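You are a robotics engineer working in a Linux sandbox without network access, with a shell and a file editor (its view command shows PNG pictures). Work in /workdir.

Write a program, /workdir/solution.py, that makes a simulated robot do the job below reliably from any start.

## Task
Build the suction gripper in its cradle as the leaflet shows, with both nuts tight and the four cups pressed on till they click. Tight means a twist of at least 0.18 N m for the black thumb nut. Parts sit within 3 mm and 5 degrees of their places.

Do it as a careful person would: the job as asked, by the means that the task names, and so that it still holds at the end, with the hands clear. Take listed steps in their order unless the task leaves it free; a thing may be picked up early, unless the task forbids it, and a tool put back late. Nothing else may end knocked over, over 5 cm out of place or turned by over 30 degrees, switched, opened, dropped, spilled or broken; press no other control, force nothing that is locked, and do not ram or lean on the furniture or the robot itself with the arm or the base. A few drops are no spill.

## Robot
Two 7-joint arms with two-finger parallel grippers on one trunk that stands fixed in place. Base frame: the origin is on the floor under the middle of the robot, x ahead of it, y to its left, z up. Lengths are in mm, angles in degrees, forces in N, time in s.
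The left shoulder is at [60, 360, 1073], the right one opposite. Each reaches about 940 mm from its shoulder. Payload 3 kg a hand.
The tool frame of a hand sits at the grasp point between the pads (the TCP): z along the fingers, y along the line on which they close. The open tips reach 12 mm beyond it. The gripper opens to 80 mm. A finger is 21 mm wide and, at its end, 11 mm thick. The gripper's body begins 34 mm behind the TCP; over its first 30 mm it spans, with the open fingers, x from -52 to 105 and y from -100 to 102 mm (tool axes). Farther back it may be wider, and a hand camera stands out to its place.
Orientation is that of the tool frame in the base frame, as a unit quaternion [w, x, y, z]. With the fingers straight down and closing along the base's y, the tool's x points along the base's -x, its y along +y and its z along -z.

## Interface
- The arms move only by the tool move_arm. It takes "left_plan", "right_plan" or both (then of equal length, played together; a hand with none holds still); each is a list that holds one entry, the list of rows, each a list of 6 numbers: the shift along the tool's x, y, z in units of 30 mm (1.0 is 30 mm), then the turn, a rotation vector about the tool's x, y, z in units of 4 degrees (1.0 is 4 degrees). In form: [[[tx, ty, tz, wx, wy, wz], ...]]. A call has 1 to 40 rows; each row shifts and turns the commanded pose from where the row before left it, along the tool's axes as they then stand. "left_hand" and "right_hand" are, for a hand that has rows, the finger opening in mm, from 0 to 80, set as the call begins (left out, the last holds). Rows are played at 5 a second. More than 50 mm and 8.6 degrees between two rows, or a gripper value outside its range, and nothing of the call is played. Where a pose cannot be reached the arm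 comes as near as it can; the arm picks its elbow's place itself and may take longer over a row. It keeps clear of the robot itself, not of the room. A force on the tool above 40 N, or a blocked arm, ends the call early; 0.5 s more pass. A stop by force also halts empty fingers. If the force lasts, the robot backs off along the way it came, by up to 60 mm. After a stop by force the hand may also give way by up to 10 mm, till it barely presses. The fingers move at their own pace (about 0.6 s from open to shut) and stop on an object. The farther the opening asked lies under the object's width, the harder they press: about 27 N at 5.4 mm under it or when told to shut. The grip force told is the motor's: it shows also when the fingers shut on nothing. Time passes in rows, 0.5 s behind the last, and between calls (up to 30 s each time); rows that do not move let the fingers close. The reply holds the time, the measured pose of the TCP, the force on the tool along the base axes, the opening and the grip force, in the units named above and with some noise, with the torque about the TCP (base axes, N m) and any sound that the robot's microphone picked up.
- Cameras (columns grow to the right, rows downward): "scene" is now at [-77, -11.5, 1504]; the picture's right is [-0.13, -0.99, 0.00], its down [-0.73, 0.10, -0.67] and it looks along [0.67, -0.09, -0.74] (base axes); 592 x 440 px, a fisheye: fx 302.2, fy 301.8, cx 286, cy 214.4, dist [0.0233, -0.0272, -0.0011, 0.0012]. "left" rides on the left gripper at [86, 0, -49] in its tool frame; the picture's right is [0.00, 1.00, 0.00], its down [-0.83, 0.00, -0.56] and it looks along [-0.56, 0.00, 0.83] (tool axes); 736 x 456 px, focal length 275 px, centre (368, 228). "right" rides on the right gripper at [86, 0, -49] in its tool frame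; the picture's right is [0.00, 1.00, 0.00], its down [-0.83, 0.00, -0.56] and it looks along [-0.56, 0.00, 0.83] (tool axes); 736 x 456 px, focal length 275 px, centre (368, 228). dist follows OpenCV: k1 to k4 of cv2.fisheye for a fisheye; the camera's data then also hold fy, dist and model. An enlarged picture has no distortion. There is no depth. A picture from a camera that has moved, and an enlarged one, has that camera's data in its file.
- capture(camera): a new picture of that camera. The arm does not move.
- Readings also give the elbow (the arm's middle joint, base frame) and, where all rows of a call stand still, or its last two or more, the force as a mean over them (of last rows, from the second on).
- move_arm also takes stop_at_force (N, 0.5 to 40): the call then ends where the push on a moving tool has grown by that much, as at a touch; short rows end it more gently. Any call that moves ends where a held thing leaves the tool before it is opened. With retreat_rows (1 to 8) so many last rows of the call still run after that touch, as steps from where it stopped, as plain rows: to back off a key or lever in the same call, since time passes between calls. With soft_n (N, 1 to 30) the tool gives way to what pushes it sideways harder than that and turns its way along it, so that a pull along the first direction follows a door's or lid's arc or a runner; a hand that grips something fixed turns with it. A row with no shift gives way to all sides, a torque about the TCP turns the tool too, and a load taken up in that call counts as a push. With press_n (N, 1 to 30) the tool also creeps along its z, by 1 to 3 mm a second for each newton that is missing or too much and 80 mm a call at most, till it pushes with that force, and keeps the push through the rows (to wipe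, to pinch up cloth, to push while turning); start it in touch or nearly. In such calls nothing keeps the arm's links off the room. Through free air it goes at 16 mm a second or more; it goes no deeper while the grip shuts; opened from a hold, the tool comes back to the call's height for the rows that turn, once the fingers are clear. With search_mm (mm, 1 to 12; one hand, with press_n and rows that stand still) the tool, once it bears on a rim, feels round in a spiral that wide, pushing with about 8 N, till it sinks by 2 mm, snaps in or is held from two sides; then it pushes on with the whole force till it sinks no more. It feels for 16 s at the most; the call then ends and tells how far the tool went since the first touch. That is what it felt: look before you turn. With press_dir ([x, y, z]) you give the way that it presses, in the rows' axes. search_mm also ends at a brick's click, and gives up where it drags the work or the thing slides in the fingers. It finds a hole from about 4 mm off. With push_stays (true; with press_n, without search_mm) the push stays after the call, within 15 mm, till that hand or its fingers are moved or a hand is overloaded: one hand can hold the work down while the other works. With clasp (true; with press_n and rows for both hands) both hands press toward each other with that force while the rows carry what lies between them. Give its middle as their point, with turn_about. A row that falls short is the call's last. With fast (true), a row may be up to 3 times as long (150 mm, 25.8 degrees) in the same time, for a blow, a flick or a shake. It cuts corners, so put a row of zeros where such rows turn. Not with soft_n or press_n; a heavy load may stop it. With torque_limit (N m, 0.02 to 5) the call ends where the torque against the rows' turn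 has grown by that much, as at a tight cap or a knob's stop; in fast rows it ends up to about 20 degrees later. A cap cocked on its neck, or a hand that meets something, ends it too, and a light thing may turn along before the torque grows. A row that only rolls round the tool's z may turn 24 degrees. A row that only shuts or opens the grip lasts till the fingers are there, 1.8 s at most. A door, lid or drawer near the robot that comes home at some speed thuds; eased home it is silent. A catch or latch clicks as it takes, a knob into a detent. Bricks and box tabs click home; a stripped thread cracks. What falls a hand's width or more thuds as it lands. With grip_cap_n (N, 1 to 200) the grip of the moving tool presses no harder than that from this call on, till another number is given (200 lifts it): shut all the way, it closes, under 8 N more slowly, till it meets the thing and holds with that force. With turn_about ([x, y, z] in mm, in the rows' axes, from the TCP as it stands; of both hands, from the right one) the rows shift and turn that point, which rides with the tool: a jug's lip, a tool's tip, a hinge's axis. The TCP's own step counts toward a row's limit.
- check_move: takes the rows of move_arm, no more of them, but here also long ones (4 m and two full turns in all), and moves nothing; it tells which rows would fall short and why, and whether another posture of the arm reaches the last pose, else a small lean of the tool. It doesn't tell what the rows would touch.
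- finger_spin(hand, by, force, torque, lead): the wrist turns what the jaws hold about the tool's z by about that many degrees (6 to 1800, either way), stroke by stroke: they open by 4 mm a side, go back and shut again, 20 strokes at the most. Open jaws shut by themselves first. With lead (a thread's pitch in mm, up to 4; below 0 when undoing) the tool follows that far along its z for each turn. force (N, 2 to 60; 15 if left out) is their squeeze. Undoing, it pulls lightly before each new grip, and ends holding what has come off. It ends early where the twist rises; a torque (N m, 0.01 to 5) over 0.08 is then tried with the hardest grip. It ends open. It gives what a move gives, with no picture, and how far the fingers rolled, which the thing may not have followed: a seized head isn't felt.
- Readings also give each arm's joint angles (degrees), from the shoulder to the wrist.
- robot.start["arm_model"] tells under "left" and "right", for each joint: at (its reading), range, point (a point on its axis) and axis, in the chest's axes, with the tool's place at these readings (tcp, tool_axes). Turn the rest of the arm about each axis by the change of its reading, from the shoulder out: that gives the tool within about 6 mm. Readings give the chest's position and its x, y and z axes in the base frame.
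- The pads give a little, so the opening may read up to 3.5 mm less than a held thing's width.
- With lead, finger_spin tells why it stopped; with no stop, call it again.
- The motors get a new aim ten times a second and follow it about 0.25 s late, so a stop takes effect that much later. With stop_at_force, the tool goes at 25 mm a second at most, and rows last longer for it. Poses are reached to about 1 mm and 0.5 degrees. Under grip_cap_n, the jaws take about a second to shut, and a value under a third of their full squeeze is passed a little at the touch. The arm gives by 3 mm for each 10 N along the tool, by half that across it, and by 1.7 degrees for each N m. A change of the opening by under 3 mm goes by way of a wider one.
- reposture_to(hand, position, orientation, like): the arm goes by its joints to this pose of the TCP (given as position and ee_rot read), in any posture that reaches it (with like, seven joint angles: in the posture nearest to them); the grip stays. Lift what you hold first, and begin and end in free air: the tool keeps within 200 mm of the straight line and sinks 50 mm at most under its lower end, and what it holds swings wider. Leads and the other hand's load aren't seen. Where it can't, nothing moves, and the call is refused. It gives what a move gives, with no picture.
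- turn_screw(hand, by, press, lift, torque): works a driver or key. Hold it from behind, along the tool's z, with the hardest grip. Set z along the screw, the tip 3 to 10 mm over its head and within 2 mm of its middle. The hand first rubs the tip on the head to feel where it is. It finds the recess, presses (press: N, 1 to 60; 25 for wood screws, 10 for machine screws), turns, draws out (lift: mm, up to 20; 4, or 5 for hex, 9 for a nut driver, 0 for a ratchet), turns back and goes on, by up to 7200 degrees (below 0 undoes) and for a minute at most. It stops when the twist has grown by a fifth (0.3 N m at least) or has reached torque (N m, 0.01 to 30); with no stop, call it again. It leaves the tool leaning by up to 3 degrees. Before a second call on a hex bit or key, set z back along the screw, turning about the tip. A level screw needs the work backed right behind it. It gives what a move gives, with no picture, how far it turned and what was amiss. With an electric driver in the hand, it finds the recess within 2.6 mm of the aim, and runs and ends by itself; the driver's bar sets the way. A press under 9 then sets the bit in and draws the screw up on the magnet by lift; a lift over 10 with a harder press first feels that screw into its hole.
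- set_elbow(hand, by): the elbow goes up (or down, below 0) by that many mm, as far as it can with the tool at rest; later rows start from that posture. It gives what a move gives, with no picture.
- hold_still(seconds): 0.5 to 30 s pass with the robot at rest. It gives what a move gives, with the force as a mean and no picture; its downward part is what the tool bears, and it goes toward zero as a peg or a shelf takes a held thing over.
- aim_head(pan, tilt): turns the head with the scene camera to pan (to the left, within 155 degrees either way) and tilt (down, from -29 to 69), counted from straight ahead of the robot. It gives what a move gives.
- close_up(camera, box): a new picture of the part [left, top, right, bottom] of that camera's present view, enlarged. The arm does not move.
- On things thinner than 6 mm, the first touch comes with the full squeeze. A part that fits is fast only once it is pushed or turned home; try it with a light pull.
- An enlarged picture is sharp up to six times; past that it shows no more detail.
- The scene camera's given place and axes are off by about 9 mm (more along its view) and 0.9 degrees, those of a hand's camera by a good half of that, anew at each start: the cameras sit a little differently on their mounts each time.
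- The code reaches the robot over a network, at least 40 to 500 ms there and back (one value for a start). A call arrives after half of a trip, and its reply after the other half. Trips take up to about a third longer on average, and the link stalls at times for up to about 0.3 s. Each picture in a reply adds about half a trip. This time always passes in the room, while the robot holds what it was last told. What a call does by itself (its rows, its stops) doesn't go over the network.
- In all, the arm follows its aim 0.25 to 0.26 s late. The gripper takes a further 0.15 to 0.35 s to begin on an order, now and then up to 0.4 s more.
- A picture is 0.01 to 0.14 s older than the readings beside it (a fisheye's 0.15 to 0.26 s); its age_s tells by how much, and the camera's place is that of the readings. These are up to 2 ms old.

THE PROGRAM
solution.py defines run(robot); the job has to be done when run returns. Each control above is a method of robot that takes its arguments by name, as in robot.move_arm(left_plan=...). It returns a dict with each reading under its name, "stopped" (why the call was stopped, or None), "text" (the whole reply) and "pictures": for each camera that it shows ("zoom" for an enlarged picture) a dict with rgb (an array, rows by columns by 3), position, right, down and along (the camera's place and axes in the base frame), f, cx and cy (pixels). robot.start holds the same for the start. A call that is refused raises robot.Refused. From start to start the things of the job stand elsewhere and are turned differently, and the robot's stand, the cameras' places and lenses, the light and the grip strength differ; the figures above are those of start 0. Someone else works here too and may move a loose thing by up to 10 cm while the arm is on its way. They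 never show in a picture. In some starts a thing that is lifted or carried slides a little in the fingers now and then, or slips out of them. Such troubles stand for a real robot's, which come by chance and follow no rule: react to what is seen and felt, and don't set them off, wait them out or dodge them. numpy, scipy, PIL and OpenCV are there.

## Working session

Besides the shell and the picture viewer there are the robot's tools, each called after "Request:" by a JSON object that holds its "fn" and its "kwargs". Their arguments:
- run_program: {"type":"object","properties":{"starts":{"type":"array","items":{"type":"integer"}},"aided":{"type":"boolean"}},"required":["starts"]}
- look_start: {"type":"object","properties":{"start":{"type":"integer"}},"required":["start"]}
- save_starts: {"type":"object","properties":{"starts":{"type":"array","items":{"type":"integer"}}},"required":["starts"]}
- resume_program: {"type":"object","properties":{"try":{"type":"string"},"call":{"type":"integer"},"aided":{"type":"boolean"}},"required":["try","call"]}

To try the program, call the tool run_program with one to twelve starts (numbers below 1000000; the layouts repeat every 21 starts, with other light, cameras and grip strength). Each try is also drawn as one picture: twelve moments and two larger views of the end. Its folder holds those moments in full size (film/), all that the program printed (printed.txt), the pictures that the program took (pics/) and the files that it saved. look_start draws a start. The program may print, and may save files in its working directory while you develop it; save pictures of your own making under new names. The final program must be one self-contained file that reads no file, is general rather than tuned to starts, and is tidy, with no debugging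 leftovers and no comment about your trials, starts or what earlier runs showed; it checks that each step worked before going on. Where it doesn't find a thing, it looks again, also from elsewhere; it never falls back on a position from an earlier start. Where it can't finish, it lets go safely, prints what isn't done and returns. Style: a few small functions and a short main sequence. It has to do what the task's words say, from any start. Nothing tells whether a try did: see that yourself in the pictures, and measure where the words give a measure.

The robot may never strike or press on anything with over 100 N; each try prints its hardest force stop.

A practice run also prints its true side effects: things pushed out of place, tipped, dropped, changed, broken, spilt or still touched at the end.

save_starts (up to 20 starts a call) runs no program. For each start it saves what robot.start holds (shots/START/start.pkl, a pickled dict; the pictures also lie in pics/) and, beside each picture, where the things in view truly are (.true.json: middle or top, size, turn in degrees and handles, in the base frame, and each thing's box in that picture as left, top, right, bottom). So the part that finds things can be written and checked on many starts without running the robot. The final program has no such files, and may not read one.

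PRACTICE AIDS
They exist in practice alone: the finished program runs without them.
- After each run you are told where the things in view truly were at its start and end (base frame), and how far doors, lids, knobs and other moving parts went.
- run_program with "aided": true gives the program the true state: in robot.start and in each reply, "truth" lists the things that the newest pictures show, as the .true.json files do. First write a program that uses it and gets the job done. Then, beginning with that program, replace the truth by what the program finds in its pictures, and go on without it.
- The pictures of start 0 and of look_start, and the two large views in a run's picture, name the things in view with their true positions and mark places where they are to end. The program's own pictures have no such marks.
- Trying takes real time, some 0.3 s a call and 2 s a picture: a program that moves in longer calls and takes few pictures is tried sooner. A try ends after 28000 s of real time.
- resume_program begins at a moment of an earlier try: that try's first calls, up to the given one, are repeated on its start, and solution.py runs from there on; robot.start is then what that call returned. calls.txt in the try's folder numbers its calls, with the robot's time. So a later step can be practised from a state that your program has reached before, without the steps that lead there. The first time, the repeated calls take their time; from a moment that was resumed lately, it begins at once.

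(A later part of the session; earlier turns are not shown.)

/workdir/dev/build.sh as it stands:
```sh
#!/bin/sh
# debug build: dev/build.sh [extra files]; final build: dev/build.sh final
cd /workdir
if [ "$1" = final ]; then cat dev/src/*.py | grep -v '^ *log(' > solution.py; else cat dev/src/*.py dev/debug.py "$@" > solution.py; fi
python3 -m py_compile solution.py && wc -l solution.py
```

```bash
cd /workdir; cat dev/sum.sh; for s in 44 45 46 47 48 49 50 51 52 53 54 55; do echo "== $s"; grep -hE "spin|pulled" runs/022_start$s/log.txt | sed -E 's/\[w[0-9]+ r[0-9]+ u[0-9]+\] //' | cut -c1-150; done
```

```text
#!/bin/sh
# dev/sum.sh 022 : troubles and outcome per start
for d in /workdir/runs/$1_*; do echo "== ${d##*/}"; sed 's/ c[0-9]* \(p[0-9]*\) \[w[0-9]* r[0-9]* u[0-9]*\]/ \1/' $d/log.txt | grep "Trying\|left the tool\|RESURV\|finished\|built\|Error\|bump\|CHAOS\|pushed" | grep -v "left the fingers" | sed 's/; the commanded.*//; s/Trying again: //' | cut -c1-${2:-110}; done
== 44
 534 c167 p68   pulled 1.40 6.10
 600 c169 p68 spin 1010.00 None [714.6  19.7 818.6]
 664 c170 p68 spin 900.00 None [714.   18.3 815.8]
 700 c171 p68 spin 235.00 the twist at the wrist rose to the torque asked for [713.8  18.1 815.7]
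 757 c195 p74   pulled 0.30 5.50
 822 c197 p74 spin 1020.00 None [ 712.9 -138.   816.2]
 886 c198 p74 spin 900.00 None [ 713.6 -137.3  814.2]
 923 c199 p74 spin 235.00 the twist at the wrist rose to the torque asked for [ 712.9 -136.9  814. ]
== 45
 761 c235 p86   pulled 1.20 3.50
 827 c237 p86 spin 1040.00 None [713.1 -65.4 816.9]
 890 c238 p86 spin 900.00 None [712.8 -65.6 815.4]
 935 c239 p86 spin 209.00 the twist at the wrist rose to the torque asked for [713.2 -65.8 815. ]
 989 c261 p92   pulled 1.40 5.60
1055 c263 p92 spin 1000.00 None [713.9  90.8 816.3]
1119 c264 p92 spin 900.00 None [713.7  91.  813.8]
1162 c265 p92 spin 235.00 the twist at the wrist rose to the torque asked for [714.   90.4 814. ]
== 46
 605 c180 p71   pulled 1.00 3.70
 671 c182 p71 spin 1020.00 None [713.2  89.7 816.2]
 735 c183 p71 spin 900.00 None [713.3  90.1 813.6]
 780 c184 p71 spin 235.00 the twist at the wrist rose to the torque asked for [713.5  89.4 813. ]
 848 c207 p77   pulled 0.60 4.40
 914 c209 p77 spin 1030.00 None [713.5 -66.7 815.7]
 978 c210 p77 spin 900.00 None [713.7 -66.7 814. ]
1024 c211 p77 spin 235.00 the twist at the wrist rose to the torque asked for [712.8 -67.  813.3]
== 47
 675 c207 p77   pulled 0.50 5.10
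 740 c209 p77 spin 990.00 None [750.1  54.1 817.2]
 804 c210 p77 spin 890.00 None [749.8  54.3 815.5]
 840 c211 p77 spin 244.00 the twist at the wrist rose to the torque asked for [749.5  54.  815.2]
 905 c234 p83   pulled 1.30 6.10
 970 c236 p83 spin 1020.00 None [ 748.6 -102.1  817. ]
1033 c237 p83 spin 900.00 None [ 748.9 -101.9  814.7]
1075 c238 p83 spin 209.00 the twist at the wrist rose to the torque asked for [ 747.9 -101.7  813.5]
== 48
 663 c207 p77   pulled 0.60 4.70
 730 c209 p77 spin 1030.00 None [749.4 124.9 816.1]
 794 c210 p77 spin 900.00 None [748.9 125.9 813.6]
 838 c211 p77 spin 209.00 the twist at the wrist rose to the torque asked for [749.  125.5 813.1]
 898 c233 p83   pulled 1.40 2.80
 963 c235 p83 spin 1010.00 None [748.4 -30.4 817. ]
1028 c236 p83 spin 910.00 None [748.5 -30.9 815. ]
1070 c237 p83 spin 209.00 the twist at the wrist rose to the torque asked for [749.1 -31.8 814.8]
== 49
 710 c223 p81   pulled 0.90 3.80
 775 c225 p81 spin 1020.00 None [714.  -51.9 816.2]
 837 c226 p81 spin 900.00 None [713.6 -52.1 814.4]
 881 c227 p81 spin 234.00 the twist at the wrist rose to the torque asked for [713.5 -52.1 813.7]
 940 c249 p87   pulled 0.70 4.90
1006 c251 p87 spin 1040.00 None [ 714.  -207.   816.2]
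1069 c252 p87 spin 900.00 None [ 714.5 -206.8  813. ]
1128 c253 p87 spin 415.00 the twist at the wrist rose to the torque asked for [ 714.1 -206.3  813.1]
== 50
 594 c182 p73   pulled 0.80 5.40
 659 c184 p73 spin 1030.00 None [713.7  19.6 816.1]
 722 c185 p73 spin 890.00 None [712.9  19.8 813.8]
 757 c186 p73 spin 209.00 the twist at the wrist rose to the torque asked for [712.9  19.5 813.4]
 823 c209 p79   pulled 1.30 4.50
 888 c211 p79 spin 1020.00 None [ 713.  -137.6  816.1]
 952 c212 p79 spin 900.00 None [ 712.8 -137.7  814.2]
 994 c213 p79 spin 210.00 the twist at the wrist rose to the torque asked for [ 713.2 -137.9  814.6]
== 51
 570 c183 p71   pulled 1.00 5.10
 637 c185 p71 spin 1040.00 None [713.  -65.7 814.1]
 702 c186 p71 spin 890.00 None [712.8 -65.8 812.3]
 739 c187 p71 spin 209.00 the twist at the wrist rose to the torque asked for [712.8 -66.2 811.9]
 800 c210 p77   pulled 1.60 5.30
 867 c212 p77 spin 1020.00 None [713.7  90.7 816.3]
 932 c213 p77 spin 900.00 None [713.4  90.2 813.7]
 979 c214 p77 spin 209.00 the twist at the wrist rose to the torque asked for [714.   90.8 812.9]
== 52
 639 c199 p75   pulled 0.30 3.80
 706 c201 p75 spin 1040.00 None [713.5 -66.1 816.6]
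 770 c202 p75 spin 900.00 None [714.  -67.  813.7]
 806 c203 p75 spin 209.00 the twist at the wrist rose to the torque asked for [713.6 -67.5 813.1]
 867 c226 p81   pulled 0.10 3.80
 933 c228 p81 spin 1020.00 None [713.   90.3 817. ]
 996 c229 p81 spin 900.00 None [713.5  89.5 816.1]
1033 c230 p81 spin 209.00 the twist at the wrist rose to the torque asked for [713.1  90.4 815.5]
== 53
 643 c203 p80   pulled 1.00 5.10
 708 c205 p80 spin 1020.00 None [ 713.2 -137.7  816.7]
 773 c206 p80 spin 900.00 None [ 713.  -137.1  814.4]
 809 c207 p80 spin 209.00 the twist at the wrist rose to the torque asked for [ 713.3 -137.8  814.3]
 864 c229 p86   pulled 0.40 4.00
 929 c231 p86 spin 1010.00 None [713.7  18.3 816.3]
 992 c232 p86 spin 900.00 None [714.2  18.4 814.2]
1027 c233 p86 spin 219.00 the twist at the wrist rose to the torque asked for [714.   19.1 813.3]
== 54
 720 c208 p77   pulled 0.20 3.30
 787 c210 p77 spin 1040.00 None [713.  162.1 816.7]
 850 c211 p77 spin 890.00 None [713.7 161.2 814.3]
 887 c212 p77 spin 221.00 the twist at the wrist rose to the torque asked for [714.  161.  813.9]
 952 c235 p83   pulled 0.30 5.70
1019 c237 p83 spin 1020.00 None [713.1   4.4 817.9]
1083 c238 p83 spin 900.00 None [714.3   3.5 815.3]
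1121 c239 p83 spin 255.00 the twist at the wrist rose to the torque asked for [713.8   4.5 815.8]
== 55
 696 c213 p79   pulled 1.10 4.40
 763 c215 p79 spin 1020.00 None [ 713.8 -137.9  816.8]
 826 c216 p79 spin 900.00 None [ 713.  -137.   814.3]
 862 c217 p79 spin 209.00 the twist at the wrist rose to the torque asked for [ 713.1 -137.9  813.1]
 920 c239 p85   pulled 0.40 4.30
 986 c241 p85 spin 990.00 None [714.5  19.1 815.6]
1051 c242 p85 spin 890.00 None [714.7  18.6 812.6]
1087 c243 p85 spin 235.00 the twist at the wrist rose to the torque asked for [714.3  18.6 812.2]
```

```bash
cd /workdir; for s in 44 45 46 47 48 49 50 51 52 53 54 55; do echo "== $s"; grep -hE "on_pin" runs/022_start$s/log.txt | sed -E 's/\[w[0-9]+ r[0-9]+ u[0-9]+\] //; s/ c[0-9]+ p[0-9]+//; s/on_pin //; s/T:.*//' | cut -c1-70 | paste - - ; done; ls runs/022_start44
```

```text
== 44
 426 cup bar 0.66 [  1.27 -77.72  43.94] 0.39 -0.13 	 490 cup bar 0.73 [-0.66 78.73 44.02] 0.09 -0.11 
 713 thumb nut 0.83 [ 0.06 77.26 55.71] 0.01 -0.00 	 938 thumb nut 0.83 [ -0.52 -78.27  55.58] 0.01 -0.00 
1000 sleeve 0.75 [-59.69  77.34  55.58] 0.24 -0.16 	1060 sleeve 0.77 [-61.17 -77.83  55.78] 0.58 -0.01 
1120 sleeve 0.80 [59.73 78.56 55.75] 0.41 -0.15 	1291 sleeve 0.79 [ 58.88 -79.38  55.79] 0.55 -0.00 
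1351 cup 0.90 [-59.93 -78.66  74.35] 0.28 -0.16 	1419 cup 0.87 [ 60.25 -79.42  73.96] 0.21 -0.01 
1484 cup 0.89 [-59.64  77.74  74.32] 0.16 -0.00 	1542 cup 0.80 [60.87 77.59 74.15] 0.20 -0.00 
== 45
 582 cup bar 0.65 [-0.31 77.91 43.7 ] 0.22 -0.32 	 643 cup bar 0.75 [ -0.08 -77.09  44.26] 0.10 -0.18 
 707 thumb nut 0.28 [  0.07 -78.82  57.61] 0.09 -0.20 	 949 thumb nut 0.81 [ -0.09 -77.5   55.45] 0.18 -0.20 
1177 thumb nut 0.85 [ 0.26 78.67 55.89] 0.13 -0.00 	1229 sleeve 0.77 [-60.4   78.98  56.08] 0.17 -0.00 
1286 sleeve 0.80 [58.88 79.15 56.22] 0.27 -0.00 	1350 sleeve 0.76 [-58.82 -77.12  56.2 ] 0.14 -0.00 
1422 sleeve 0.82 [ 61.34 -76.43  55.83] 0.12 -0.20 	1483 cup 0.90 [-59.8  -77.65  74.62] 0.15 -0.00 
1547 cup 0.86 [ 60.79 -76.9   73.89] 0.04 -0.20 	1607 cup 0.79 [-61.2   77.68  74.06] 0.17 -0.20 
1683 cup 0.85 [58.75 79.13 74.27] 0.71 -0.21 	
== 46
 490 cup bar 0.71 [-0.32 77.43 43.93] 0.51 -0.10 	 556 cup bar 0.79 [  0.59 -78.86  44.14] 0.20 -0.09 
 795 thumb nut 0.81 [-0.45 77.55 55.44] 0.05 -0.01 	1039 thumb nut 0.83 [ -0.06 -78.73  56.34] 0.17 0.04 
1102 sleeve 0.82 [58.83 77.8  55.71] 0.37 -0.01 	1162 sleeve 0.79 [-60.92  78.11  55.38] 0.32 -0.01 
1234 sleeve 0.80 [-59.79 -77.77  55.65] 0.36 -0.01 	1310 sleeve 0.79 [ 60.56 -78.44  56.27] 0.03 -0.01 
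1368 cup 0.90 [-58.97 -78.87  74.36] 0.12 -0.01 	1435 cup 0.92 [ 61.03 -77.93  74.8 ] 0.10 0.04 
1507 cup 0.90 [-59.29  78.16  74.68] 0.03 0.04 	1565 cup 0.91 [60.6  76.62 74.45] 0.13 0.04 
== 47
 569 cup bar 0.73 [ -1.42 -78.41  43.92] 0.25 -0.32 	 632 cup bar 0.70 [ 0.18 77.52 44.74] 0.51 0.39 
 855 thumb nut 0.81 [ 0.96 77.66 55.56] 0.17 0.38 	1089 thumb nut 0.82 [ -0.79 -78.82  55.86] 0.02 0.39 
1149 sleeve 0.74 [-58.7   77.99  56.83] 0.08 0.38 	1214 sleeve 0.81 [-61.37 -76.46  55.79] 0.39 0.39 
1269 sleeve 0.77 [60.57 77.66 55.52] 0.12 0.38 	1389 sleeve 0.80 [ 59.1  -78.73  55.99] 0.15 0.39 
1446 cup 0.86 [-60.99 -77.1   74.37] 0.32 0.39 	1512 cup 0.81 [-58.46  79.69  73.91] 0.32 0.39 
1571 cup 0.83 [ 58.11 -79.63  74.02] 0.11 0.39 	1650 cup 0.83 [61.56 77.24 74.03] 0.41 0.39 
== 48
 551 cup bar 0.72 [ 1.4  77.26 44.32] 0.41 0.14 	 618 cup bar 0.65 [  0.35 -77.55  43.41] 0.33 0.64 
 853 thumb nut 0.79 [ 0.79 77.65 56.03] 0.27 0.22 	1084 thumb nut 0.74 [ -0.7  -79.17  55.52] 0.08 0.40 
1144 sleeve 0.80 [-60.59  78.46  56.17] 0.26 0.22 	1201 sleeve 0.81 [60.49 77.41 55.81] 0.39 0.22 
1268 sleeve 0.77 [-60.16 -77.93  56.31] 0.14 0.22 	1340 sleeve 0.78 [ 58.8  -79.88  55.81] 0.11 0.22 
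1408 cup 0.81 [-59.89 -78.19  74.09] 0.10 0.40 	1474 cup 0.79 [-58.43  79.25  74.18] 0.50 0.39 
1538 cup 0.84 [ 60.7  -78.94  74.24] 0.21 0.40 	1656 cup 0.86 [61.1  77.76 74.38] 0.35 0.22 
== 49
 610 cup bar 0.67 [ 0.35 78.16 44.93] 0.28 -0.20 	 668 cup bar 0.65 [  1.17 -78.68  44.29] 0.34 0.31 
 896 thumb nut 0.79 [ 0.05 77.21 55.7 ] 0.27 0.12 	1142 thumb nut 0.79 [ -0.56 -77.26  55.5 ] 0.07 0.29 
1193 sleeve 0.68 [-59.27  79.41  55.55] 0.24 0.29 	1259 sleeve 0.77 [61.18 77.23 55.58] 0.19 0.12 
1329 sleeve 0.76 [-61.15 -77.45  55.84] 0.07 0.12 	1442 sleeve 0.72 [ 59.14 -76.78  55.73] 0.43 0.29 
1494 cup 0.79 [ 59.54 -76.14  74.29] 0.29 0.28 	1553 cup 0.79 [-60.05 -78.12  74.  ] 0.15 0.29 
1630 cup 0.82 [59.79 78.3  73.98] 0.74 0.29 	1702 cup 0.79 [-60.27  78.79  74.33] 0.52 0.29 
== 50
 490 cup bar 0.76 [ 1.19 77.85 43.91] 0.25 -0.25 	 546 cup bar 0.71 [ -0.69 -77.97  43.91] 0.14 0.11 
 773 thumb nut 0.79 [-0.01 77.75 55.58] 0.26 -0.04 	1008 thumb nut 0.81 [ -0.36 -78.59  55.65] 0.20 0.01 
1068 sleeve 0.78 [-60.99  76.69  55.92] 0.12 -0.04 	1134 sleeve 0.77 [-60.27 -78.7   55.95] 0.30 0.01 
1200 sleeve 0.73 [58.62 78.59 56.15] 0.19 -0.04 	1332 sleeve 0.76 [ 60.3  -78.85  55.86] 0.36 0.01 
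1384 cup 0.83 [ 60.59 -78.21  73.83] 0.29 0.01 	1443 cup 0.87 [-59.41 -78.51  74.21] 0.12 0.01 
1512 cup 0.88 [-60.74  76.76  74.36] 0.07 0.01 	1571 cup 0.84 [59.07 79.   74.32] 0.23 0.00 
== 51
 456 cup bar 0.77 [ -0.12 -78.05  45.06] 0.73 0.11 	 520 cup bar 0.72 [ 0.2  78.51 44.11] 0.15 0.26 
 752 thumb nut 0.83 [ -0.59 -78.98  56.33] 0.09 -0.12 	 995 thumb nut 0.85 [ 0.6  78.39 55.72] 0.21 0.14 
1048 sleeve 0.83 [-59.84  78.45  55.84] 0.21 0.15 	1103 sleeve 0.80 [-59.49 -77.67  55.76] 0.27 0.15 
1162 sleeve 0.79 [60.27 79.62 56.21] 0.33 0.14 	1219 sleeve 0.84 [ 60.18 -77.96  56.16] 0.18 0.15 
1282 cup 0.90 [ 60.15 -77.19  74.5 ] 0.06 -0.12 	1339 cup 0.93 [-59.84 -77.74  74.52] 0.20 -0.12 
1408 cup 0.91 [-61.18  77.79  74.53] 0.10 -0.12 	1470 cup 0.89 [58.41 79.8  74.96] 0.59 -0.12 
== 52
 535 cup bar 0.75 [ 1.42 78.07 43.92] 0.27 0.17 	 597 cup bar 0.58 [ -0.06 -77.59  43.13] 0.37 0.50 
 820 thumb nut 0.79 [ -0.42 -78.3   55.23] 0.07 0.31 	1048 thumb nut 0.80 [ 0.22 77.67 55.53] 0.31 0.12 
1098 sleeve 0.76 [58.04 78.82 56.01] 0.09 0.11 	1156 sleeve 0.76 [-60.61  77.09  55.76] 0.11 0.12 
1213 sleeve 0.78 [-58.93 -79.16  55.99] 0.44 0.11 	1288 sleeve 0.80 [ 60.81 -76.3   55.6 ] 0.18 0.12 
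1347 cup 0.80 [-59.54 -79.05  73.84] 0.42 0.31 	1412 cup 0.78 [ 60.68 -75.96  73.76] 0.86 0.31 
1481 cup 0.82 [-59.88  78.05  73.8 ] 0.40 0.32 	1559 cup 0.76 [60.68 78.08 73.49] 0.82 0.31 
== 53
 472 cup bar 0.64 [ -0.55 -77.89  43.41] 0.50 1.14 	 527 cup bar 0.23 [ 1.46 78.6  43.68] 0.10 0.06 
 599 cup bar 0.78 [ 1.66 77.18 44.23] 0.22 0.04 	 823 thumb nut 0.77 [ -0.64 -78.59  55.72] 0.18 0.29 
1040 thumb nut 0.69 [ 0.71 77.42 55.58] 0.02 0.29 	1104 sleeve 0.83 [-59.55  78.02  56.34] 0.04 0.25 
1170 sleeve 0.82 [-59.57 -77.63  56.22] 0.17 0.25 	1243 sleeve 0.64 [ 60.7  -78.56  55.94] 0.05 0.29 
1310 sleeve 0.84 [60.27 77.11 56.07] 0.14 0.25 	1369 cup 0.83 [ 60.27 -78.77  74.16] 0.39 0.29 
1428 cup 0.79 [-59.83 -77.89  74.07] 0.19 0.29 	1498 cup 0.75 [-59.38  78.21  74.16] 0.30 0.29 
1560 cup 0.71 [61.28 76.75 73.75] 0.23 0.29 	
== 54
 605 cup bar 0.74 [ 0.88 77.71 44.19] 0.19 -0.56 	 671 cup bar 0.70 [  0.51 -77.63  42.61] 0.48 -0.26 
 901 thumb nut 0.78 [-0.14 78.97 55.84] 0.13 -0.16 	1136 thumb nut 0.84 [ -0.26 -77.96  55.39] 0.14 0.25 
1201 sleeve 0.74 [-59.24  77.91  56.1 ] 0.25 -0.16 	1261 sleeve 0.79 [59.86 79.36 56.27] 0.05 -0.16 
1333 sleeve 0.79 [-59.   -75.75  55.77] 0.35 -0.16 	1404 sleeve 0.84 [ 60.56 -78.03  55.78] 0.14 0.25 
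1462 cup 0.87 [-60.46 -75.46  73.92] 0.06 0.25 	1535 cup 0.83 [-58.92  78.51  74.17] 0.72 0.26 
1602 cup 0.80 [ 60.03 -78.87  73.79] 0.27 0.25 	1736 cup 0.89 [60.18 78.87 74.28] 0.17 -0.16 
== 55
 600 cup bar 0.62 [  1.08 -77.25  43.52] 0.46 0.18 	 657 cup bar 0.67 [ 0.57 79.08 43.1 ] 0.16 0.73 
 876 thumb nut 0.83 [ -0.54 -78.4   55.04] 0.21 -0.04 	1102 thumb nut 0.83 [ 0.16 77.69 55.85] 0.14 -0.08 
1162 sleeve 0.76 [-59.52  77.86  55.16] 0.41 -0.04 	1234 sleeve 0.82 [-59.27 -77.75  55.83] 0.23 -0.08 
1344 sleeve 0.86 [60.26 79.3  55.51] 0.27 -0.08 	1464 sleeve 0.69 [ 59.74 -76.68  55.32] 0.27 -0.04 
1523 cup 0.80 [-59.92 -77.03  73.77] 0.31 -0.04 	1586 cup 0.81 [ 60.25 -76.99  73.63] 0.41 -0.04 
1658 cup 0.85 [-60.13  78.01  73.6 ] 0.26 -0.04 	1720 cup 0.79 [60.   78.94 73.75] 0.75 -0.04 
calls.txt
film
film.png
log.txt
pics
printed.txt
solution.py
times.txt
views.jsonl
```

```bash
cd /workdir
dev/build.sh; df -h /workdir | tail -1; du -sh runs
```

```text
1483 solution.py
/dev/vda        252G  2.9G   79G   4% /
1.4G	runs
```

Request:
{"fn": "run_program", "kwargs": {"starts": [56,57,58,59,60,61,62,63,64,65,66,67], "aided": true}}

```text
start 56: the program ran to its end; ended at 1722 s after 430 calls; force stops 0; side effects: none; picture: runs/023_start56/film.png
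truly, at the start (base frame, mm): cup bar middle [561.0, 193.0, 760.0], turned -168.0 degrees; white sleeve middle [715.0, 200.0, 749.0], turned -1.0 degrees; white sleeve middle [770.0, 122.0, 757.0], turned -103.0 degrees; cup bar middle [599.0, -116.0, 760.0], turned 34.0 degrees; white sleeve middle [795.0, 288.0, 757.0], turned 80.0 degrees; white sleeve middle [686.0, 169.0, 749.0], turned -34.0 degrees; black thumb nut middle [587.0, 344.0, 748.0], turned -63.0 degrees; orange suction cup middle [694.0, -248.0, 756.0], turned -4.0 degrees; orange suction cup middle [871.0, -314.0, 756.0], turned -152.0 degrees; black thumb nut middle [596.0, -220.0, 748.0], turned 56.0 degrees; orange suction cup middle [629.0, -390.0, 756.0], turned 4.0 degrees; orange suction cup middle [837.0, -131.0, 756.0], turned 47.0 degrees; gripper beam middle [714.0, 12.0, 775.0], turned -90.0 degrees
truly, at the end (base frame, mm): cup bar middle [713.0, 91.0, 804.0], turned -89.0 degrees; white sleeve middle [774.0, 91.0, 805.0], turned 30.0 degrees; white sleeve middle [653.0, -64.0, 805.0], turned 108.0 degrees; cup bar middle [713.0, -65.0, 804.0], turned 89.0 degrees; white sleeve middle [774.0, -67.0, 805.0], turned -9.0 degrees; white sleeve middle [654.0, 90.0, 805.0], turned -17.0 degrees; black thumb nut middle [714.0, 91.0, 804.0], turned -117.0 degrees; orange suction cup middle [653.0, -64.0, 830.0], turned 11.0 degrees; orange suction cup middle [653.0, 90.0, 830.0], turned -92.0 degrees; black thumb nut middle [714.0, -65.0, 804.0], turned 46.0 degrees; orange suction cup middle [773.0, -67.0, 830.0], turned 8.0 degrees; orange suction cup middle [773.0, 91.0, 830.0], turned 3.0 degrees
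1714 c429 p140 [w1314 r891 u143] The suction gripper is built.

start 57: the program ran to its end; ended at 1465 s after 390 calls; force stops 0; side effects: none; picture: runs/023_start57/film.png
truly, at the start (base frame, mm): cup bar middle [661.0, 200.0, 760.0], turned -72.0 degrees; white sleeve middle [885.0, 260.0, 749.0], turned -130.0 degrees; white sleeve middle [628.0, 278.0, 749.0], turned 22.0 degrees; cup bar middle [638.0, -160.0, 760.0], turned -126.0 degrees; white sleeve middle [588.0, 263.0, 749.0], turned 122.0 degrees; white sleeve middle [564.0, 221.0, 749.0], turned -149.0 degrees; black thumb nut middle [814.0, 149.0, 748.0], turned -105.0 degrees; orange suction cup middle [624.0, -336.0, 756.0], turned -179.0 degrees; orange suction cup middle [724.0, -380.0, 756.0], turned 71.0 degrees; black thumb nut middle [775.0, -417.0, 748.0], turned 128.0 degrees; orange suction cup middle [586.0, -249.0, 756.0], turned -10.0 degrees; orange suction cup middle [904.0, -223.0, 756.0], turned 114.0 degrees; gripper beam middle [714.0, 12.0, 775.0], turned -90.0 degrees
truly, at the end (base frame, mm): cup bar middle [713.0, 90.0, 804.0], turned -90.0 degrees; white sleeve middle [774.0, -66.0, 805.0], turned -158.0 degrees; white sleeve middle [773.0, 90.0, 805.0], turned -23.0 degrees; cup bar middle [714.0, -66.0, 804.0], turned -91.0 degrees; white sleeve middle [654.0, -65.0, 805.0], turned 108.0 degrees; white sleeve middle [653.0, 90.0, 805.0], turned -164.0 degrees; black thumb nut middle [714.0, 90.0, 804.0], turned -100.0 degrees; orange suction cup middle [653.0, 90.0, 830.0], turned -149.0 degrees; orange suction cup middle [773.0, 90.0, 830.0], turned 72.0 degrees; black thumb nut middle [713.0, -66.0, 804.0], turned 148.0 degrees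; orange suction cup middle [654.0, -65.0, 830.0], turned 5.0 degrees; orange suction cup middle [774.0, -67.0, 830.0], turned 129.0 degrees
1458 c389 p127 [w1176 r770 u124] The suction gripper is built.

start 58: the program ran to its end; ended at 1648 s after 434 calls; force stops 0; side effects: none; picture: runs/023_start58/film.png
truly, at the start (base frame, mm): cup bar middle [705.0, 480.0, 760.0], turned -40.0 degrees; white sleeve middle [688.0, 379.0, 749.0], turned -41.0 degrees; white sleeve middle [900.0, 270.0, 749.0], turned 113.0 degrees; cup bar middle [616.0, 13.0, 760.0], turned 12.0 degrees; white sleeve middle [852.0, 389.0, 757.0], turned 113.0 degrees; white sleeve middle [662.0, 303.0, 749.0], turned 35.0 degrees; black thumb nut middle [718.0, 289.0, 748.0], turned -133.0 degrees; orange suction cup middle [674.0, -127.0, 756.0], turned 0.0 degrees; orange suction cup middle [707.0, -65.0, 756.0], turned 157.0 degrees; black thumb nut middle [574.0, -75.0, 748.0], turned 93.0 degrees; orange suction cup middle [700.0, -282.0, 756.0], turned -83.0 degrees; orange suction cup middle [796.0, -282.0, 756.0], turned -119.0 degrees
truly, at the end (base frame, mm): cup bar middle [750.0, 196.0, 804.0], turned -91.0 degrees; white sleeve middle [810.0, 196.0, 805.0], turned -57.0 degrees; white sleeve middle [809.0, 39.0, 805.0], turned 53.0 degrees; cup bar middle [749.0, 41.0, 804.0], turned 89.0 degrees; white sleeve middle [689.0, 42.0, 805.0], turned 142.0 degrees; white sleeve middle [690.0, 197.0, 805.0], turned 20.0 degrees; black thumb nut middle [750.0, 196.0, 804.0], turned -141.0 degrees; orange suction cup middle [689.0, 41.0, 830.0], turned 16.0 degrees; orange suction cup middle [809.0, 40.0, 830.0], turned -156.0 degrees;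 black thumb nut middle [748.0, 40.0, 804.0], turned 82.0 degrees; orange suction cup middle [690.0, 197.0, 830.0], turned -83.0 degrees; orange suction cup middle [810.0, 196.0, 830.0], turned -59.0 degrees
1643 c433 p141 [w1360 r857 u176] The suction gripper is built.

start 59: the program ran to its end; ended at 1755 s after 435 calls; force stops 0; side effects: none; picture: runs/023_start59/film.png
truly, at the start (base frame, mm): cup bar middle [649.0, 467.0, 760.0], turned 5.0 degrees; white sleeve middle [946.0, 421.0, 749.0], turned 157.0 degrees; white sleeve middle [820.0, 344.0, 757.0], turned 117.0 degrees; cup bar middle [600.0, -97.0, 760.0], turned -160.0 degrees; white sleeve middle [824.0, 197.0, 749.0], turned -27.0 degrees; white sleeve middle [587.0, 47.0, 749.0], turned -126.0 degrees; black thumb nut middle [563.0, 318.0, 748.0], turned 127.0 degrees; orange suction cup middle [565.0, -195.0, 756.0], turned -9.0 degrees; orange suction cup middle [849.0, -81.0, 756.0], turned 38.0 degrees; black thumb nut middle [695.0, -82.0, 748.0], turned 163.0 degrees; orange suction cup middle [760.0, -116.0, 756.0], turned 8.0 degrees; orange suction cup middle [646.0, -250.0, 756.0], turned 40.0 degrees; gripper beam middle [714.0, 83.0, 775.0], turned -90.0 degrees
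truly, at the end (base frame, mm): cup bar middle [715.0, 160.0, 804.0], turned 89.0 degrees; white sleeve middle [773.0, 3.0, 805.0], turned -143.0 degrees; white sleeve middle [775.0, 159.0, 805.0], turned 132.0 degrees; cup bar middle [714.0, 4.0, 804.0], turned -91.0 degrees; white sleeve middle [655.0, 161.0, 805.0], turned -84.0 degrees; white sleeve middle [654.0, 6.0, 805.0], turned 159.0 degrees; black thumb nut middle [714.0, 160.0, 804.0], turned 88.0 degrees; orange suction cup middle [655.0, 161.0, 830.0], turned 22.0 degrees; orange suction cup middle [775.0, 160.0, 830.0], turned 113.0 degrees; black thumb nut middle [713.0, 4.0, 804.0], turned 141.0 degrees; orange suction cup middle [654.0, 5.0, 830.0], turned 22.0 degrees; orange suction cup middle [774.0, 3.0, 830.0], turned 55.0 degrees
1749 c434 p136 [w1367 r922 u151] The suction gripper is built.

start 60: the program ran to its end; ended at 1722 s after 464 calls; force stops 0; side effects: none; picture: runs/023_start60/film.png
truly, at the start (base frame, mm): cup bar middle [730.0, 425.0, 760.0], turned 24.0 degrees; white sleeve middle [863.0, 205.0, 749.0], turned -85.0 degrees; white sleeve middle [595.0, 211.0, 749.0], turned -141.0 degrees; cup bar middle [681.0, -158.0, 760.0], turned 140.0 degrees; white sleeve middle [621.0, 158.0, 749.0], turned 105.0 degrees; white sleeve middle [754.0, 235.0, 749.0], turned -91.0 degrees; black thumb nut middle [588.0, 86.0, 748.0], turned 90.0 degrees; orange suction cup middle [742.0, -200.0, 756.0], turned 127.0 degrees; orange suction cup middle [844.0, -92.0, 756.0], turned -62.0 degrees; black thumb nut middle [699.0, -265.0, 748.0], turned 88.0 degrees; orange suction cup middle [631.0, -313.0, 756.0], turned 151.0 degrees; orange suction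 cup middle [921.0, -287.0, 756.0], turned 134.0 degrees; gripper beam middle [749.0, 47.0, 775.0], turned -90.0 degrees
truly, at the end (base frame, mm): cup bar middle [748.0, 125.0, 804.0], turned 90.0 degrees; white sleeve middle [810.0, -30.0, 805.0], turned -24.0 degrees; white sleeve middle [688.0, 125.0, 805.0], turned -140.0 degrees; cup bar middle [750.0, -30.0, 804.0], turned 90.0 degrees; white sleeve middle [689.0, -31.0, 805.0], turned 90.0 degrees; white sleeve middle [808.0, 126.0, 805.0], turned -61.0 degrees; black thumb nut middle [748.0, 126.0, 804.0], turned 38.0 degrees; orange suction cup middle [690.0, -31.0, 830.0], turned 157.0 degrees; orange suction cup middle [810.0, -30.0, 830.0], turned -48.0 degrees; black thumb nut middle [750.0, -30.0, 804.0], turned 80.0 degrees; orange suction cup middle [688.0, 125.0, 830.0], turned -179.0 degrees; orange suction cup middle [986.0, -259.0, 753.0], turned 119.0 degrees
1711 c463 p166 [w1345 r904 u157] Not finished: no cup was found within reach.

start 61: the program ran to its end; ended at 1733 s after 435 calls; force stops 0; side effects: none; picture: runs/023_start61/film.png
truly, at the start (base frame, mm): cup bar middle [790.0, 277.0, 760.0], turned 94.0 degrees; white sleeve middle [620.0, 340.0, 749.0], turned -76.0 degrees; white sleeve middle [700.0, 364.0, 749.0], turned -29.0 degrees; cup bar middle [642.0, -329.0, 760.0], turned -112.0 degrees; white sleeve middle [696.0, 424.0, 749.0], turned -42.0 degrees; white sleeve middle [594.0, 286.0, 749.0], turned 151.0 degrees; black thumb nut middle [651.0, 248.0, 748.0], turned -30.0 degrees; orange suction cup middle [789.0, -32.0, 764.0], turned 42.0 degrees; orange suction cup middle [564.0, -49.0, 756.0], turned -116.0 degrees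; black thumb nut middle [584.0, -222.0, 748.0], turned 180.0 degrees; orange suction cup middle [612.0, -4.0, 756.0], turned -85.0 degrees; orange suction cup middle [901.0, -120.0, 756.0], turned -83.0 degrees; gripper beam middle [714.0, 83.0, 775.0], turned -90.0 degrees
truly, at the end (base frame, mm): cup bar middle [715.0, 161.0, 804.0], turned -91.0 degrees; white sleeve middle [654.0, 6.0, 805.0], turned -105.0 degrees; white sleeve middle [774.0, 160.0, 805.0], turned -44.0 degrees; cup bar middle [714.0, 5.0, 804.0], turned -91.0 degrees; white sleeve middle [774.0, 4.0, 805.0], turned -71.0 degrees; white sleeve middle [655.0, 162.0, 805.0], turned 150.0 degrees; black thumb nut middle [714.0, 161.0, 804.0], turned -55.0 degrees; orange suction cup middle [774.0, 4.0, 830.0], turned 56.0 degrees; orange suction cup middle [654.0, 6.0, 830.0], turned -116.0 degrees; black thumb nut middle [713.0, 5.0, 804.0], turned 169.0 degrees; orange suction cup middle [655.0, 162.0, 830.0], turned -40.0 degrees; orange suction cup middle [775.0, 160.0, 830.0], turned -141.0 degrees
1726 c434 p136 [w1329 r910 u137] The suction gripper is built.

start 62: the program ran to its end; ended at 1614 s after 419 calls; force stops 0; side effects: none; picture: runs/023_start62/film.png
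truly, at the start (base frame, mm): cup bar middle [629.0, 149.0, 760.0], turned -107.0 degrees; white sleeve middle [575.0, -157.0, 749.0], turned 144.0 degrees; white sleeve middle [772.0, 354.0, 749.0], turned -55.0 degrees; cup bar middle [868.0, -228.0, 760.0], turned 41.0 degrees; white sleeve middle [570.0, -35.0, 749.0], turned 168.0 degrees; white sleeve middle [811.0, 116.0, 749.0], turned 168.0 degrees; black thumb nut middle [600.0, 273.0, 748.0], turned 20.0 degrees; orange suction cup middle [564.0, -343.0, 756.0], turned 74.0 degrees; orange suction cup middle [782.0, -473.0, 756.0], turned -26.0 degrees; black thumb nut middle [552.0, 12.0, 748.0], turned -2.0 degrees; orange suction cup middle [685.0, -257.0, 756.0], turned 28.0 degrees; orange suction cup middle [680.0, -420.0, 756.0], turned 27.0 degrees; gripper beam middle [714.0, -59.0, 775.0], turned -90.0 degrees
truly, at the end (base frame, mm): cup bar middle [715.0, 18.0, 804.0], turned -91.0 degrees; white sleeve middle [653.0, -137.0, 805.0], turned 160.0 degrees; white sleeve middle [774.0, 18.0, 805.0], turned -88.0 degrees; cup bar middle [712.0, -137.0, 804.0], turned 89.0 degrees; white sleeve middle [655.0, 19.0, 805.0], turned 168.0 degrees; white sleeve middle [772.0, -138.0, 805.0], turned 141.0 degrees; black thumb nut middle [713.0, -137.0, 804.0], turned -38.0 degrees; orange suction cup middle [772.0, -138.0, 830.0], turned 92.0 degrees; orange suction cup middle [775.0, 18.0, 830.0], turned -11.0 degrees; black thumb nut middle [714.0, 19.0, 804.0], turned -75.0 degrees; orange suction cup middle [652.0, -136.0, 830.0], turned 28.0 degrees; orange suction cup middle [655.0, 19.0, 830.0], turned 57.0 degrees
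1608 c418 p133 [w1247 r849 u129] The suction gripper is built.

start 63: the program ran to its end; ended at 1651 s after 407 calls; force stops 0; side effects: none; picture: runs/023_start63/film.png
truly, at the start (base frame, mm): cup bar middle [674.0, 289.0, 760.0], turned -48.0 degrees; white sleeve middle [596.0, 99.0, 749.0], turned -114.0 degrees; white sleeve middle [561.0, -239.0, 749.0], turned -101.0 degrees; cup bar middle [660.0, -579.0, 760.0], turned 169.0 degrees; white sleeve middle [844.0, -15.0, 749.0], turned -55.0 degrees; white sleeve middle [563.0, 14.0, 749.0], turned 140.0 degrees; black thumb nut middle [698.0, 34.0, 748.0], turned 146.0 degrees; orange suction cup middle [891.0, -335.0, 756.0], turned 157.0 degrees; orange suction cup middle [624.0, -388.0, 756.0], turned 30.0 degrees; black thumb nut middle [673.0, -308.0, 748.0], turned -85.0 degrees; orange suction cup middle [601.0, -481.0, 756.0], turned -65.0 degrees; orange suction cup middle [709.0, -336.0, 753.0], turned 9.0 degrees; gripper beam middle [714.0, -129.0, 775.0], turned -90.0 degrees
truly, at the end (base frame, mm): cup bar middle [715.0, -52.0, 804.0], turned 90.0 degrees; white sleeve middle [772.0, -210.0, 805.0], turned -144.0 degrees; white sleeve middle [653.0, -206.0, 805.0], turned -116.0 degrees; cup bar middle [712.0, -208.0, 804.0], turned 88.0 degrees; white sleeve middle [775.0, -52.0, 805.0], turned -39.0 degrees; white sleeve middle [654.0, -52.0, 805.0], turned 138.0 degrees; black thumb nut middle [714.0, -52.0, 804.0], turned 120.0 degrees; orange suction cup middle [775.0, -53.0, 830.0], turned -141.0 degrees; orange suction cup middle [772.0, -210.0, 830.0], turned 47.0 degrees; orange suction cup middle [655.0, -52.0, 830.0], turned -20.0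 degrees; orange suction cup middle [652.0, -206.0, 830.0], turned 82.0 degrees
1644 c406 p131 [w1323 r853 u162] The suction gripper is built.

start 64: the program ran to its end; ended at 1605 s after 407 calls; force stops 0; side effects: none; picture: runs/023_start64/film.png
truly, at the start (base frame, mm): cup bar middle [654.0, 284.0, 760.0], turned -33.0 degrees; white sleeve middle [756.0, 232.0, 749.0], turned -132.0 degrees; white sleeve middle [789.0, 335.0, 757.0], turned 117.0 degrees; cup bar middle [680.0, -96.0, 760.0], turned -89.0 degrees; white sleeve middle [599.0, 34.0, 749.0], turned 48.0 degrees; white sleeve middle [633.0, 437.0, 749.0], turned 156.0 degrees; black thumb nut middle [612.0, 333.0, 748.0], turned -168.0 degrees; orange suction cup middle [875.0, -304.0, 756.0], turned 3.0 degrees; orange suction cup middle [885.0, -171.0, 756.0], turned -5.0 degrees; black thumb nut middle [623.0, -230.0, 748.0], turned -65.0 degrees; orange suction cup middle [702.0, -305.0, 756.0], turned -87.0 degrees; orange suction cup middle [855.0, -89.0, 756.0], turned -85.0 degrees; gripper beam middle [714.0, 83.0, 775.0], turned -90.0 degrees
truly, at the end (base frame, mm): cup bar middle [714.0, 161.0, 804.0], turned 90.0 degrees; white sleeve middle [772.0, 5.0, 805.0], turned -117.0 degrees; white sleeve middle [774.0, 162.0, 805.0], turned 43.0 degrees; cup bar middle [713.0, 5.0, 804.0], turned 90.0 degrees; white sleeve middle [653.0, 5.0, 805.0], turned -12.0 degrees; white sleeve middle [654.0, 161.0, 805.0], turned 126.0 degrees; black thumb nut middle [714.0, 161.0, 804.0], turned 152.0 degrees; orange suction cup middle [773.0, 5.0, 830.0], turned 47.0 degrees; orange suction cup middle [654.0, 161.0, 830.0], turned 70.0 degrees;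 black thumb nut middle [713.0, 5.0, 804.0], turned -65.0 degrees; orange suction cup middle [653.0, 5.0, 830.0], turned -56.0 degrees; orange suction cup middle [774.0, 161.0, 830.0], turned -70.0 degrees
1599 c406 p134 [w1263 r847 u133] The suction gripper is built.

start 65: the program ran to its end; ended at 1539 s after 386 calls; force stops 0; side effects: none; picture: runs/023_start65/film.png
truly, at the start (base frame, mm): cup bar middle [643.0, 253.0, 760.0], turned -147.0 degrees; white sleeve middle [599.0, 43.0, 749.0], turned 121.0 degrees; white sleeve middle [785.0, 205.0, 757.0], turned -133.0 degrees; cup bar middle [649.0, -239.0, 760.0], turned -83.0 degrees; white sleeve middle [600.0, 194.0, 749.0], turned -91.0 degrees; white sleeve middle [828.0, 194.0, 757.0], turned 147.0 degrees; black thumb nut middle [620.0, 87.0, 748.0], turned -55.0 degrees; orange suction cup middle [561.0, -366.0, 756.0], turned 87.0 degrees; orange suction cup middle [561.0, -111.0, 756.0], turned -90.0 degrees; black thumb nut middle [718.0, -465.0, 748.0], turned 86.0 degrees; orange suction cup middle [842.0, -229.0, 756.0], turned -161.0 degrees; orange suction cup middle [675.0, -405.0, 756.0], turned 78.0 degrees; gripper beam middle [714.0, -59.0, 775.0], turned -90.0 degrees
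truly, at the end (base frame, mm): cup bar middle [713.0, 19.0, 804.0], turned -89.0 degrees; white sleeve middle [774.0, -136.0, 805.0], turned -179.0 degrees; white sleeve middle [773.0, 21.0, 805.0], turned -146.0 degrees; cup bar middle [714.0, -136.0, 804.0], turned -90.0 degrees; white sleeve middle [653.0, 18.0, 805.0], turned -104.0 degrees; white sleeve middle [654.0, -137.0, 805.0], turned 147.0 degrees; black thumb nut middle [714.0, 19.0, 804.0], turned -111.0 degrees; orange suction cup middle [653.0, 18.0, 830.0], turned 117.0 degrees; orange suction cup middle [654.0, -137.0, 830.0], turned -121.0 degrees; black thumb nut middle [714.0, -137.0, 804.0], turned 89.0 degrees; orange suction cup middle [773.0, 21.0, 830.0], turned 170.0 degrees; orange suction cup middle [774.0, -136.0, 830.0], turned 94.0 degrees
1532 c385 p124 [w1200 r800 u120] The suction gripper is built.

start 66: the program ran to its end; ended at 2227 s after 587 calls; force stops 0; side effects: none; picture: runs/023_start66/film.png
truly, at the start (base frame, mm): cup bar middle [885.0, 334.0, 760.0], turned 170.0 degrees; white sleeve middle [587.0, 262.0, 749.0], turned -13.0 degrees; white sleeve middle [609.0, 152.0, 749.0], turned -53.0 degrees; cup bar middle [674.0, -163.0, 760.0], turned -85.0 degrees; white sleeve middle [655.0, 335.0, 749.0], turned 35.0 degrees; white sleeve middle [605.0, 93.0, 747.0], turned -86.0 degrees; black thumb nut middle [813.0, 156.0, 748.0], turned 20.0 degrees; orange suction cup middle [549.0, -228.0, 756.0], turned -177.0 degrees; orange suction cup middle [560.0, -18.0, 756.0], turned -123.0 degrees; black thumb nut middle [620.0, -255.0, 748.0], turned -123.0 degrees; orange suction cup middle [729.0, -280.0, 764.0], turned -51.0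 degrees; orange suction cup middle [903.0, -218.0, 756.0], turned -37.0 degrees; gripper beam middle [714.0, 12.0, 775.0], turned -90.0 degrees
truly, at the end (base frame, mm): cup bar middle [714.0, 90.0, 804.0], turned 90.0 degrees; white sleeve middle [774.0, 91.0, 805.0], turned -12.0 degrees; white sleeve middle [775.0, -66.0, 805.0], turned -83.0 degrees; cup bar middle [715.0, -66.0, 804.0], turned -90.0 degrees; white sleeve middle [655.0, -66.0, 805.0], turned 5.0 degrees; white sleeve middle [654.0, 90.0, 805.0], turned 180.0 degrees; black thumb nut middle [713.0, 90.0, 804.0], turned 6.0 degrees; orange suction cup middle [654.0, 90.0, 830.0], turned -161.0 degrees; orange suction cup middle [655.0, -66.0, 830.0], turned -123.0 degrees; black thumb nut middle [714.0, -66.0, 804.0], turned -134.0 degrees; orange suction cup middle [775.0, -66.0, 830.0], turned -36.0 degrees; orange suction cup middle [731.0, -330.0, 759.0], turned 171.0 degrees
2220 c586 p201 [w1702 r1075 u307] Not finished: no cup was found within reach.

start 67: the program ran to its end; ended at 1665 s after 407 calls; force stops 0; side effects: none; picture: runs/023_start67/film.png
truly, at the start (base frame, mm): cup bar middle [645.0, 264.0, 760.0], turned 51.0 degrees; white sleeve middle [781.0, 249.0, 757.0], turned -33.0 degrees; white sleeve middle [828.0, 123.0, 749.0], turned -93.0 degrees; cup bar middle [647.0, -177.0, 760.0], turned -97.0 degrees; white sleeve middle [559.0, 269.0, 749.0], turned -131.0 degrees; white sleeve middle [709.0, 370.0, 749.0], turned -103.0 degrees; black thumb nut middle [646.0, 163.0, 748.0], turned 5.0 degrees; orange suction cup middle [860.0, -152.0, 756.0], turned -53.0 degrees; orange suction cup middle [580.0, -60.0, 756.0],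 turned 158.0 degrees; black thumb nut middle [793.0, -382.0, 748.0], turned 105.0 degrees; orange suction cup middle [740.0, -247.0, 764.0], turned -72.0 degrees; orange suction cup middle [653.0, -359.0, 756.0], turned -1.0 degrees; gripper beam middle [714.0, 12.0, 775.0], turned -90.0 degrees
truly, at the end (base frame, mm): cup bar middle [713.0, 89.0, 804.0], turned 91.0 degrees; white sleeve middle [655.0, -66.0, 805.0], turned -123.0 degrees; white sleeve middle [773.0, 91.0, 805.0], turned -129.0 degrees; cup bar middle [714.0, -67.0, 804.0], turned -90.0 degrees; white sleeve middle [653.0, 88.0, 805.0], turned -145.0 degrees; white sleeve middle [775.0, -67.0, 805.0], turned 121.0 degrees; black thumb nut middle [713.0, 89.0, 804.0], turned -3.0 degrees; orange suction cup middle [773.0, 90.0, 830.0], turned 7.0 degrees; orange suction cup middle [654.0, -67.0, 830.0], turned 114.0 degrees; black thumb nut middle [714.0, -67.0, 804.0], turned 113.0 degrees; orange suction cup middle [774.0, -67.0, 830.0], turned -72.0 degrees; orange suction cup middle [653.0, 89.0, 830.0], turned 9.0 degrees
1657 c406 p135 [w1302 r883 u142] The suction gripper is built.
```

```bash
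cd /workdir; dev/sum.sh 023; echo; sed -E 's/\[w[0-9]+ r[0-9]+ u[0-9]+\] //; s/ c[0-9]+ / /' runs/023_start60/log.txt | grep -vE "felt|seat|unmoved|load|shut|spin|pulled|press" | cut -c1-190 | head -70
```

```text
== 023_start56
1383 p112 the cup has been moved.
1693 p138   pushed [-0.4  -0.02  0.32] [-2.10 -2.40 2.50]
1714 p140 The suction gripper is built.
== 023_start57
1458 p127 The suction gripper is built.
== 023_start58
1209 p104 the cup has been moved.
1643 p141 The suction gripper is built.
== 023_start59
1749 p136 The suction gripper is built.
== 023_start60
 377 p53 the cup has been moved.
1504 p126 RESURVEY [(cup,[986 -259],1.00,70)]
1600 p146 RESURVEY [(cup,[986 -259],1.00,70)]
1711 p166 Not finished: no cup was found within reach.
== 023_start61
1504 p116   pushed [ 0.38 -0.24  8.72] [-0.90 0.60 -0.20]
1726 p136 The suction gripper is built.
== 023_start62
1608 p133 The suction gripper is built.
== 023_start63
1481 p117   pushed [-0.15 -0.38  0.61] [-1.30 0.10 2.80]
1624 p129   pushed [0.12 0.09 0.66] [1.20 3.20 5.00]
1644 p131 The suction gripper is built.
== 023_start64
 739 p73 the thumb nut has been moved.
1121 p93   pushed [-0.39 -0.11  0.49] [-1.10 0.10 3.90]
1599 p134 The suction gripper is built.
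== 023_start65
1034 p80   pushed [-0.58  0.25  0.07] [2.90 -1.10 2.40]
1165 p92   pushed [ 0.16  0.12 -0.08] [0.30 -0.10 4.30]
1532 p124 The suction gripper is built.
== 023_start66
 415 p54 the cup has been moved.
 537 p62    ! stopped in row 14 (right hand): the held thing left the tool
 584 p65    ! stopped in row 10 (right hand): the held thing left the tool
 760 p78    ! stopped in row 31 (left hand): the held thing left the tool
2025 p163   pushed [-0.46 -0.21  1.44] [2.00 -0.70 3.70]
2044 p165 RESURVEY []
2129 p183 RESURVEY []
2220 p201 Not finished: no cup was found within reach.
== 023_start67
 515 p64 the cup bar has been moved.
1657 p135 The suction gripper is built.

 174 p30 locate cup 0.90 2 [ 631.11 -313.36  755.25] 0.20 T:cup 631,-313,756 t0
 190 p32 locate cup 0.90 2 [ 921.32 -286.76  755.23] 0.13 T:cup 921,-287,756 t0
 206 p34 locate thumb nut 0.83 2 [ 698.52 -265.4   748.41] 0.30 T:nut 699,-265,748 t0
 222 p36 locate cup 0.87 2 [ 742.14 -199.6   755.5 ] 0.24 T:cup 742,-200,756 t0
 238 p38 locate cup bar 0.70 2 [ 680.77 -157.93  759.44] 0.68 T:bar 681,-158,760 t0
 256 p40 locate cup 0.84 2 [844.09 -92.   755.39] 1.04 T:cup 844,-92,756 t0
 276 p42 locate thumb nut 0.81 2 [587.96  85.83 748.22] 0.38 T:nut 588,86,748 t0
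 294 p44 locate sleeve 0.83 2 [620.87 158.19 748.38] 0.55 T:eve 621,158,749 t0
 310 p46 locate sleeve 0.85 2 [862.53 205.13 748.46] 0.26 T:eve 863,205,749 t0
 326 p48 locate sleeve 0.84 2 [594.89 211.23 748.27] 0.32 T:eve 595,211,749 t0
 342 p50 locate sleeve 0.83 2 [753.98 234.65 748.52] 0.17 T:eve 754,235,749 t0
 358 p52 locate cup bar 0.71 2 [729.31 424.78 759.71] 0.89 T:bar 730,425,760 t0
 371 p52 PLAN cup right [ 780. -368.] from 921,-286 t0 e83 lean29 roll-34 slack9 open56
 377 p53 Trying again: the cup has been moved.
 404 p57 locate cup 0.81 2 [ 986.48 -259.36  752.6 ] 70.21 T:cup 986,-259,753 t70
 404 p57 PLAN cup right [ 780. -368.] from 844,-91 t0 e58 lean20 roll-48 slack25 open56
 420 p58 grasp [-0.71 -0.51  0.12] None
 436 p58 set down [ 780. -368.  740.] [ 0.61 -0.2   0.3 ] 0.00 stopped
 450 p60 locate cup 0.86 2 [ 780.7  -368.47  755.59] 0.08 T:cup 781,-368,756 t0
 450 p60 PLAN cup bar right (0,-78,44) from 680,-157 t0 e10 lean0 roll-12 slack139 open40
 477 p63 grasp [ 0.02  0.08 -1.2 ] None
 513 p66 on_pin cup bar 0.70 [  0.12 -78.12  43.58] 0.48 0.52 T:bar 750,-30,804 t0
 522 p66 PLAN cup bar left (0,78,44) from 729,424 t0 e16 lean0 roll-25 slack120 open40
 544 p69 grasp [-0.2   0.01 -0.2 ] None
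 584 p72 on_pin cup bar 0.70 [-0.39 77.76 43.81] 0.30 0.56 T:bar 748,125,804 t0
 584 p72 PLAN thumb nut left (0,78,56) from 587,85 t0 e9 lean0 roll42 slack196 open45
 608 p75 grasp [0.41 0.19 0.  ] None
 810 p78 on_pin thumb nut 0.79 [ 0.24 77.7  55.6 ] 0.13 0.12 T:bar 749,125,804 t0
 816 p78 PLAN thumb nut right (0,-78,56) from 698,-265 t0 e10 lean0 roll6 slack146 open45
 838 p81 grasp [-0.53  0.09 -0.5 ] None
1045 p84 on_pin thumb nut 0.83 [ -0.6  -78.86  55.72] 0.15 0.15 T:bar 749,-31,804 t0
1052 p84 PLAN sleeve left (-60,78,56) from 594,211 t0 e5 lean0 roll0 slack234 open34
1074 p87 grasp [-0.08  0.67 -0.1 ] None
1109 p90 on_pin sleeve 0.76 [-60.63  77.51  55.55] 0.18 0.12 T:eve 688,125,805 t0
1109 p90 PLAN sleeve left (60,78,56) from 753,234 t0 e10 lean0 roll-34 slack87 open34
1132 p93 grasp [0.25 0.12 0.1 ] None
1167 p96 on_pin sleeve 0.80 [59.83 76.87 55.66] 0.23 0.12 T:eve 809,124,805 t0
1167 p96 PLAN sleeve left (-60,-78,56) from 620,158 t0 e20 lean0 roll4 slack194 open34
1191 p99 grasp [-0.26 -0.34  0.3 ] None
1230 p102 on_pin sleeve 0.76 [-61.38 -78.46  56.25] 0.16 0.12 T:eve 688,-31,805 t0
1230 p102 PLAN sleeve left (60,-78,56) from 862,205 t0 e71 lean20 roll-4 slack14 open34
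1252 p105 grasp [-0.24  0.08 -0.05] None
1294 p108 on_pin sleeve 0.83 [ 60.1  -78.88  56.07] 0.11 0.12 T:eve 809,-31,805 t0
1303 p108 PLAN cup right (-60,-78,74) from 742,-199 t0 e8 lean0 roll-13 slack94 open56
1326 p111 grasp [-0.11  0.45  0.5 ] None
1346 p112    ! heard: snap
1365 p114 on_pin cup 0.85 [-59.69 -77.65  74.26] 0.05 0.15 T:cup 689,-30,830 t0
1365 p114 PLAN cup right (-60,78,74) from 631,-313 t0 e25 lean0 roll-4 slack220 open56
1389 p117 grasp [ 0.68 -0.09 -0.6 ] None
1419 p118    ! heard: snap
1438 p120 on_pin cup 0.86 [-59.5   78.78  74.  ] 0.18 0.15 T:cup 689,126,830 t0
1438 p120 PLAN cup right (60,-78,74) from 780,-368 t0 e38 lean9 roll0 slack96 open56
1460 p123 grasp [-0.39  0.61  0.52] None
1484 p124    ! heard: snap
1504 p126 on_pin cup 0.84 [ 60.41 -77.56  74.14] 0.59 0.15 T:cup 810,-30,830 t0
1504 p126 RESURVEY [(cup,[986 -259],1.00,70)]
1600 p146 locate cup 0.82 2 [ 986.37 -259.38  753.01] 70.24 T:cup 986,-259,753 t70
1600 p146 RESURVEY [(cup,[986 -259],1.00,70)]
1711 p166 locate cup 0.82 2 [ 986.33 -259.4   752.71] 70.21 T:cup 986,-259,753 t70
1711 p166 Not finished: no cup was found within reach.
```

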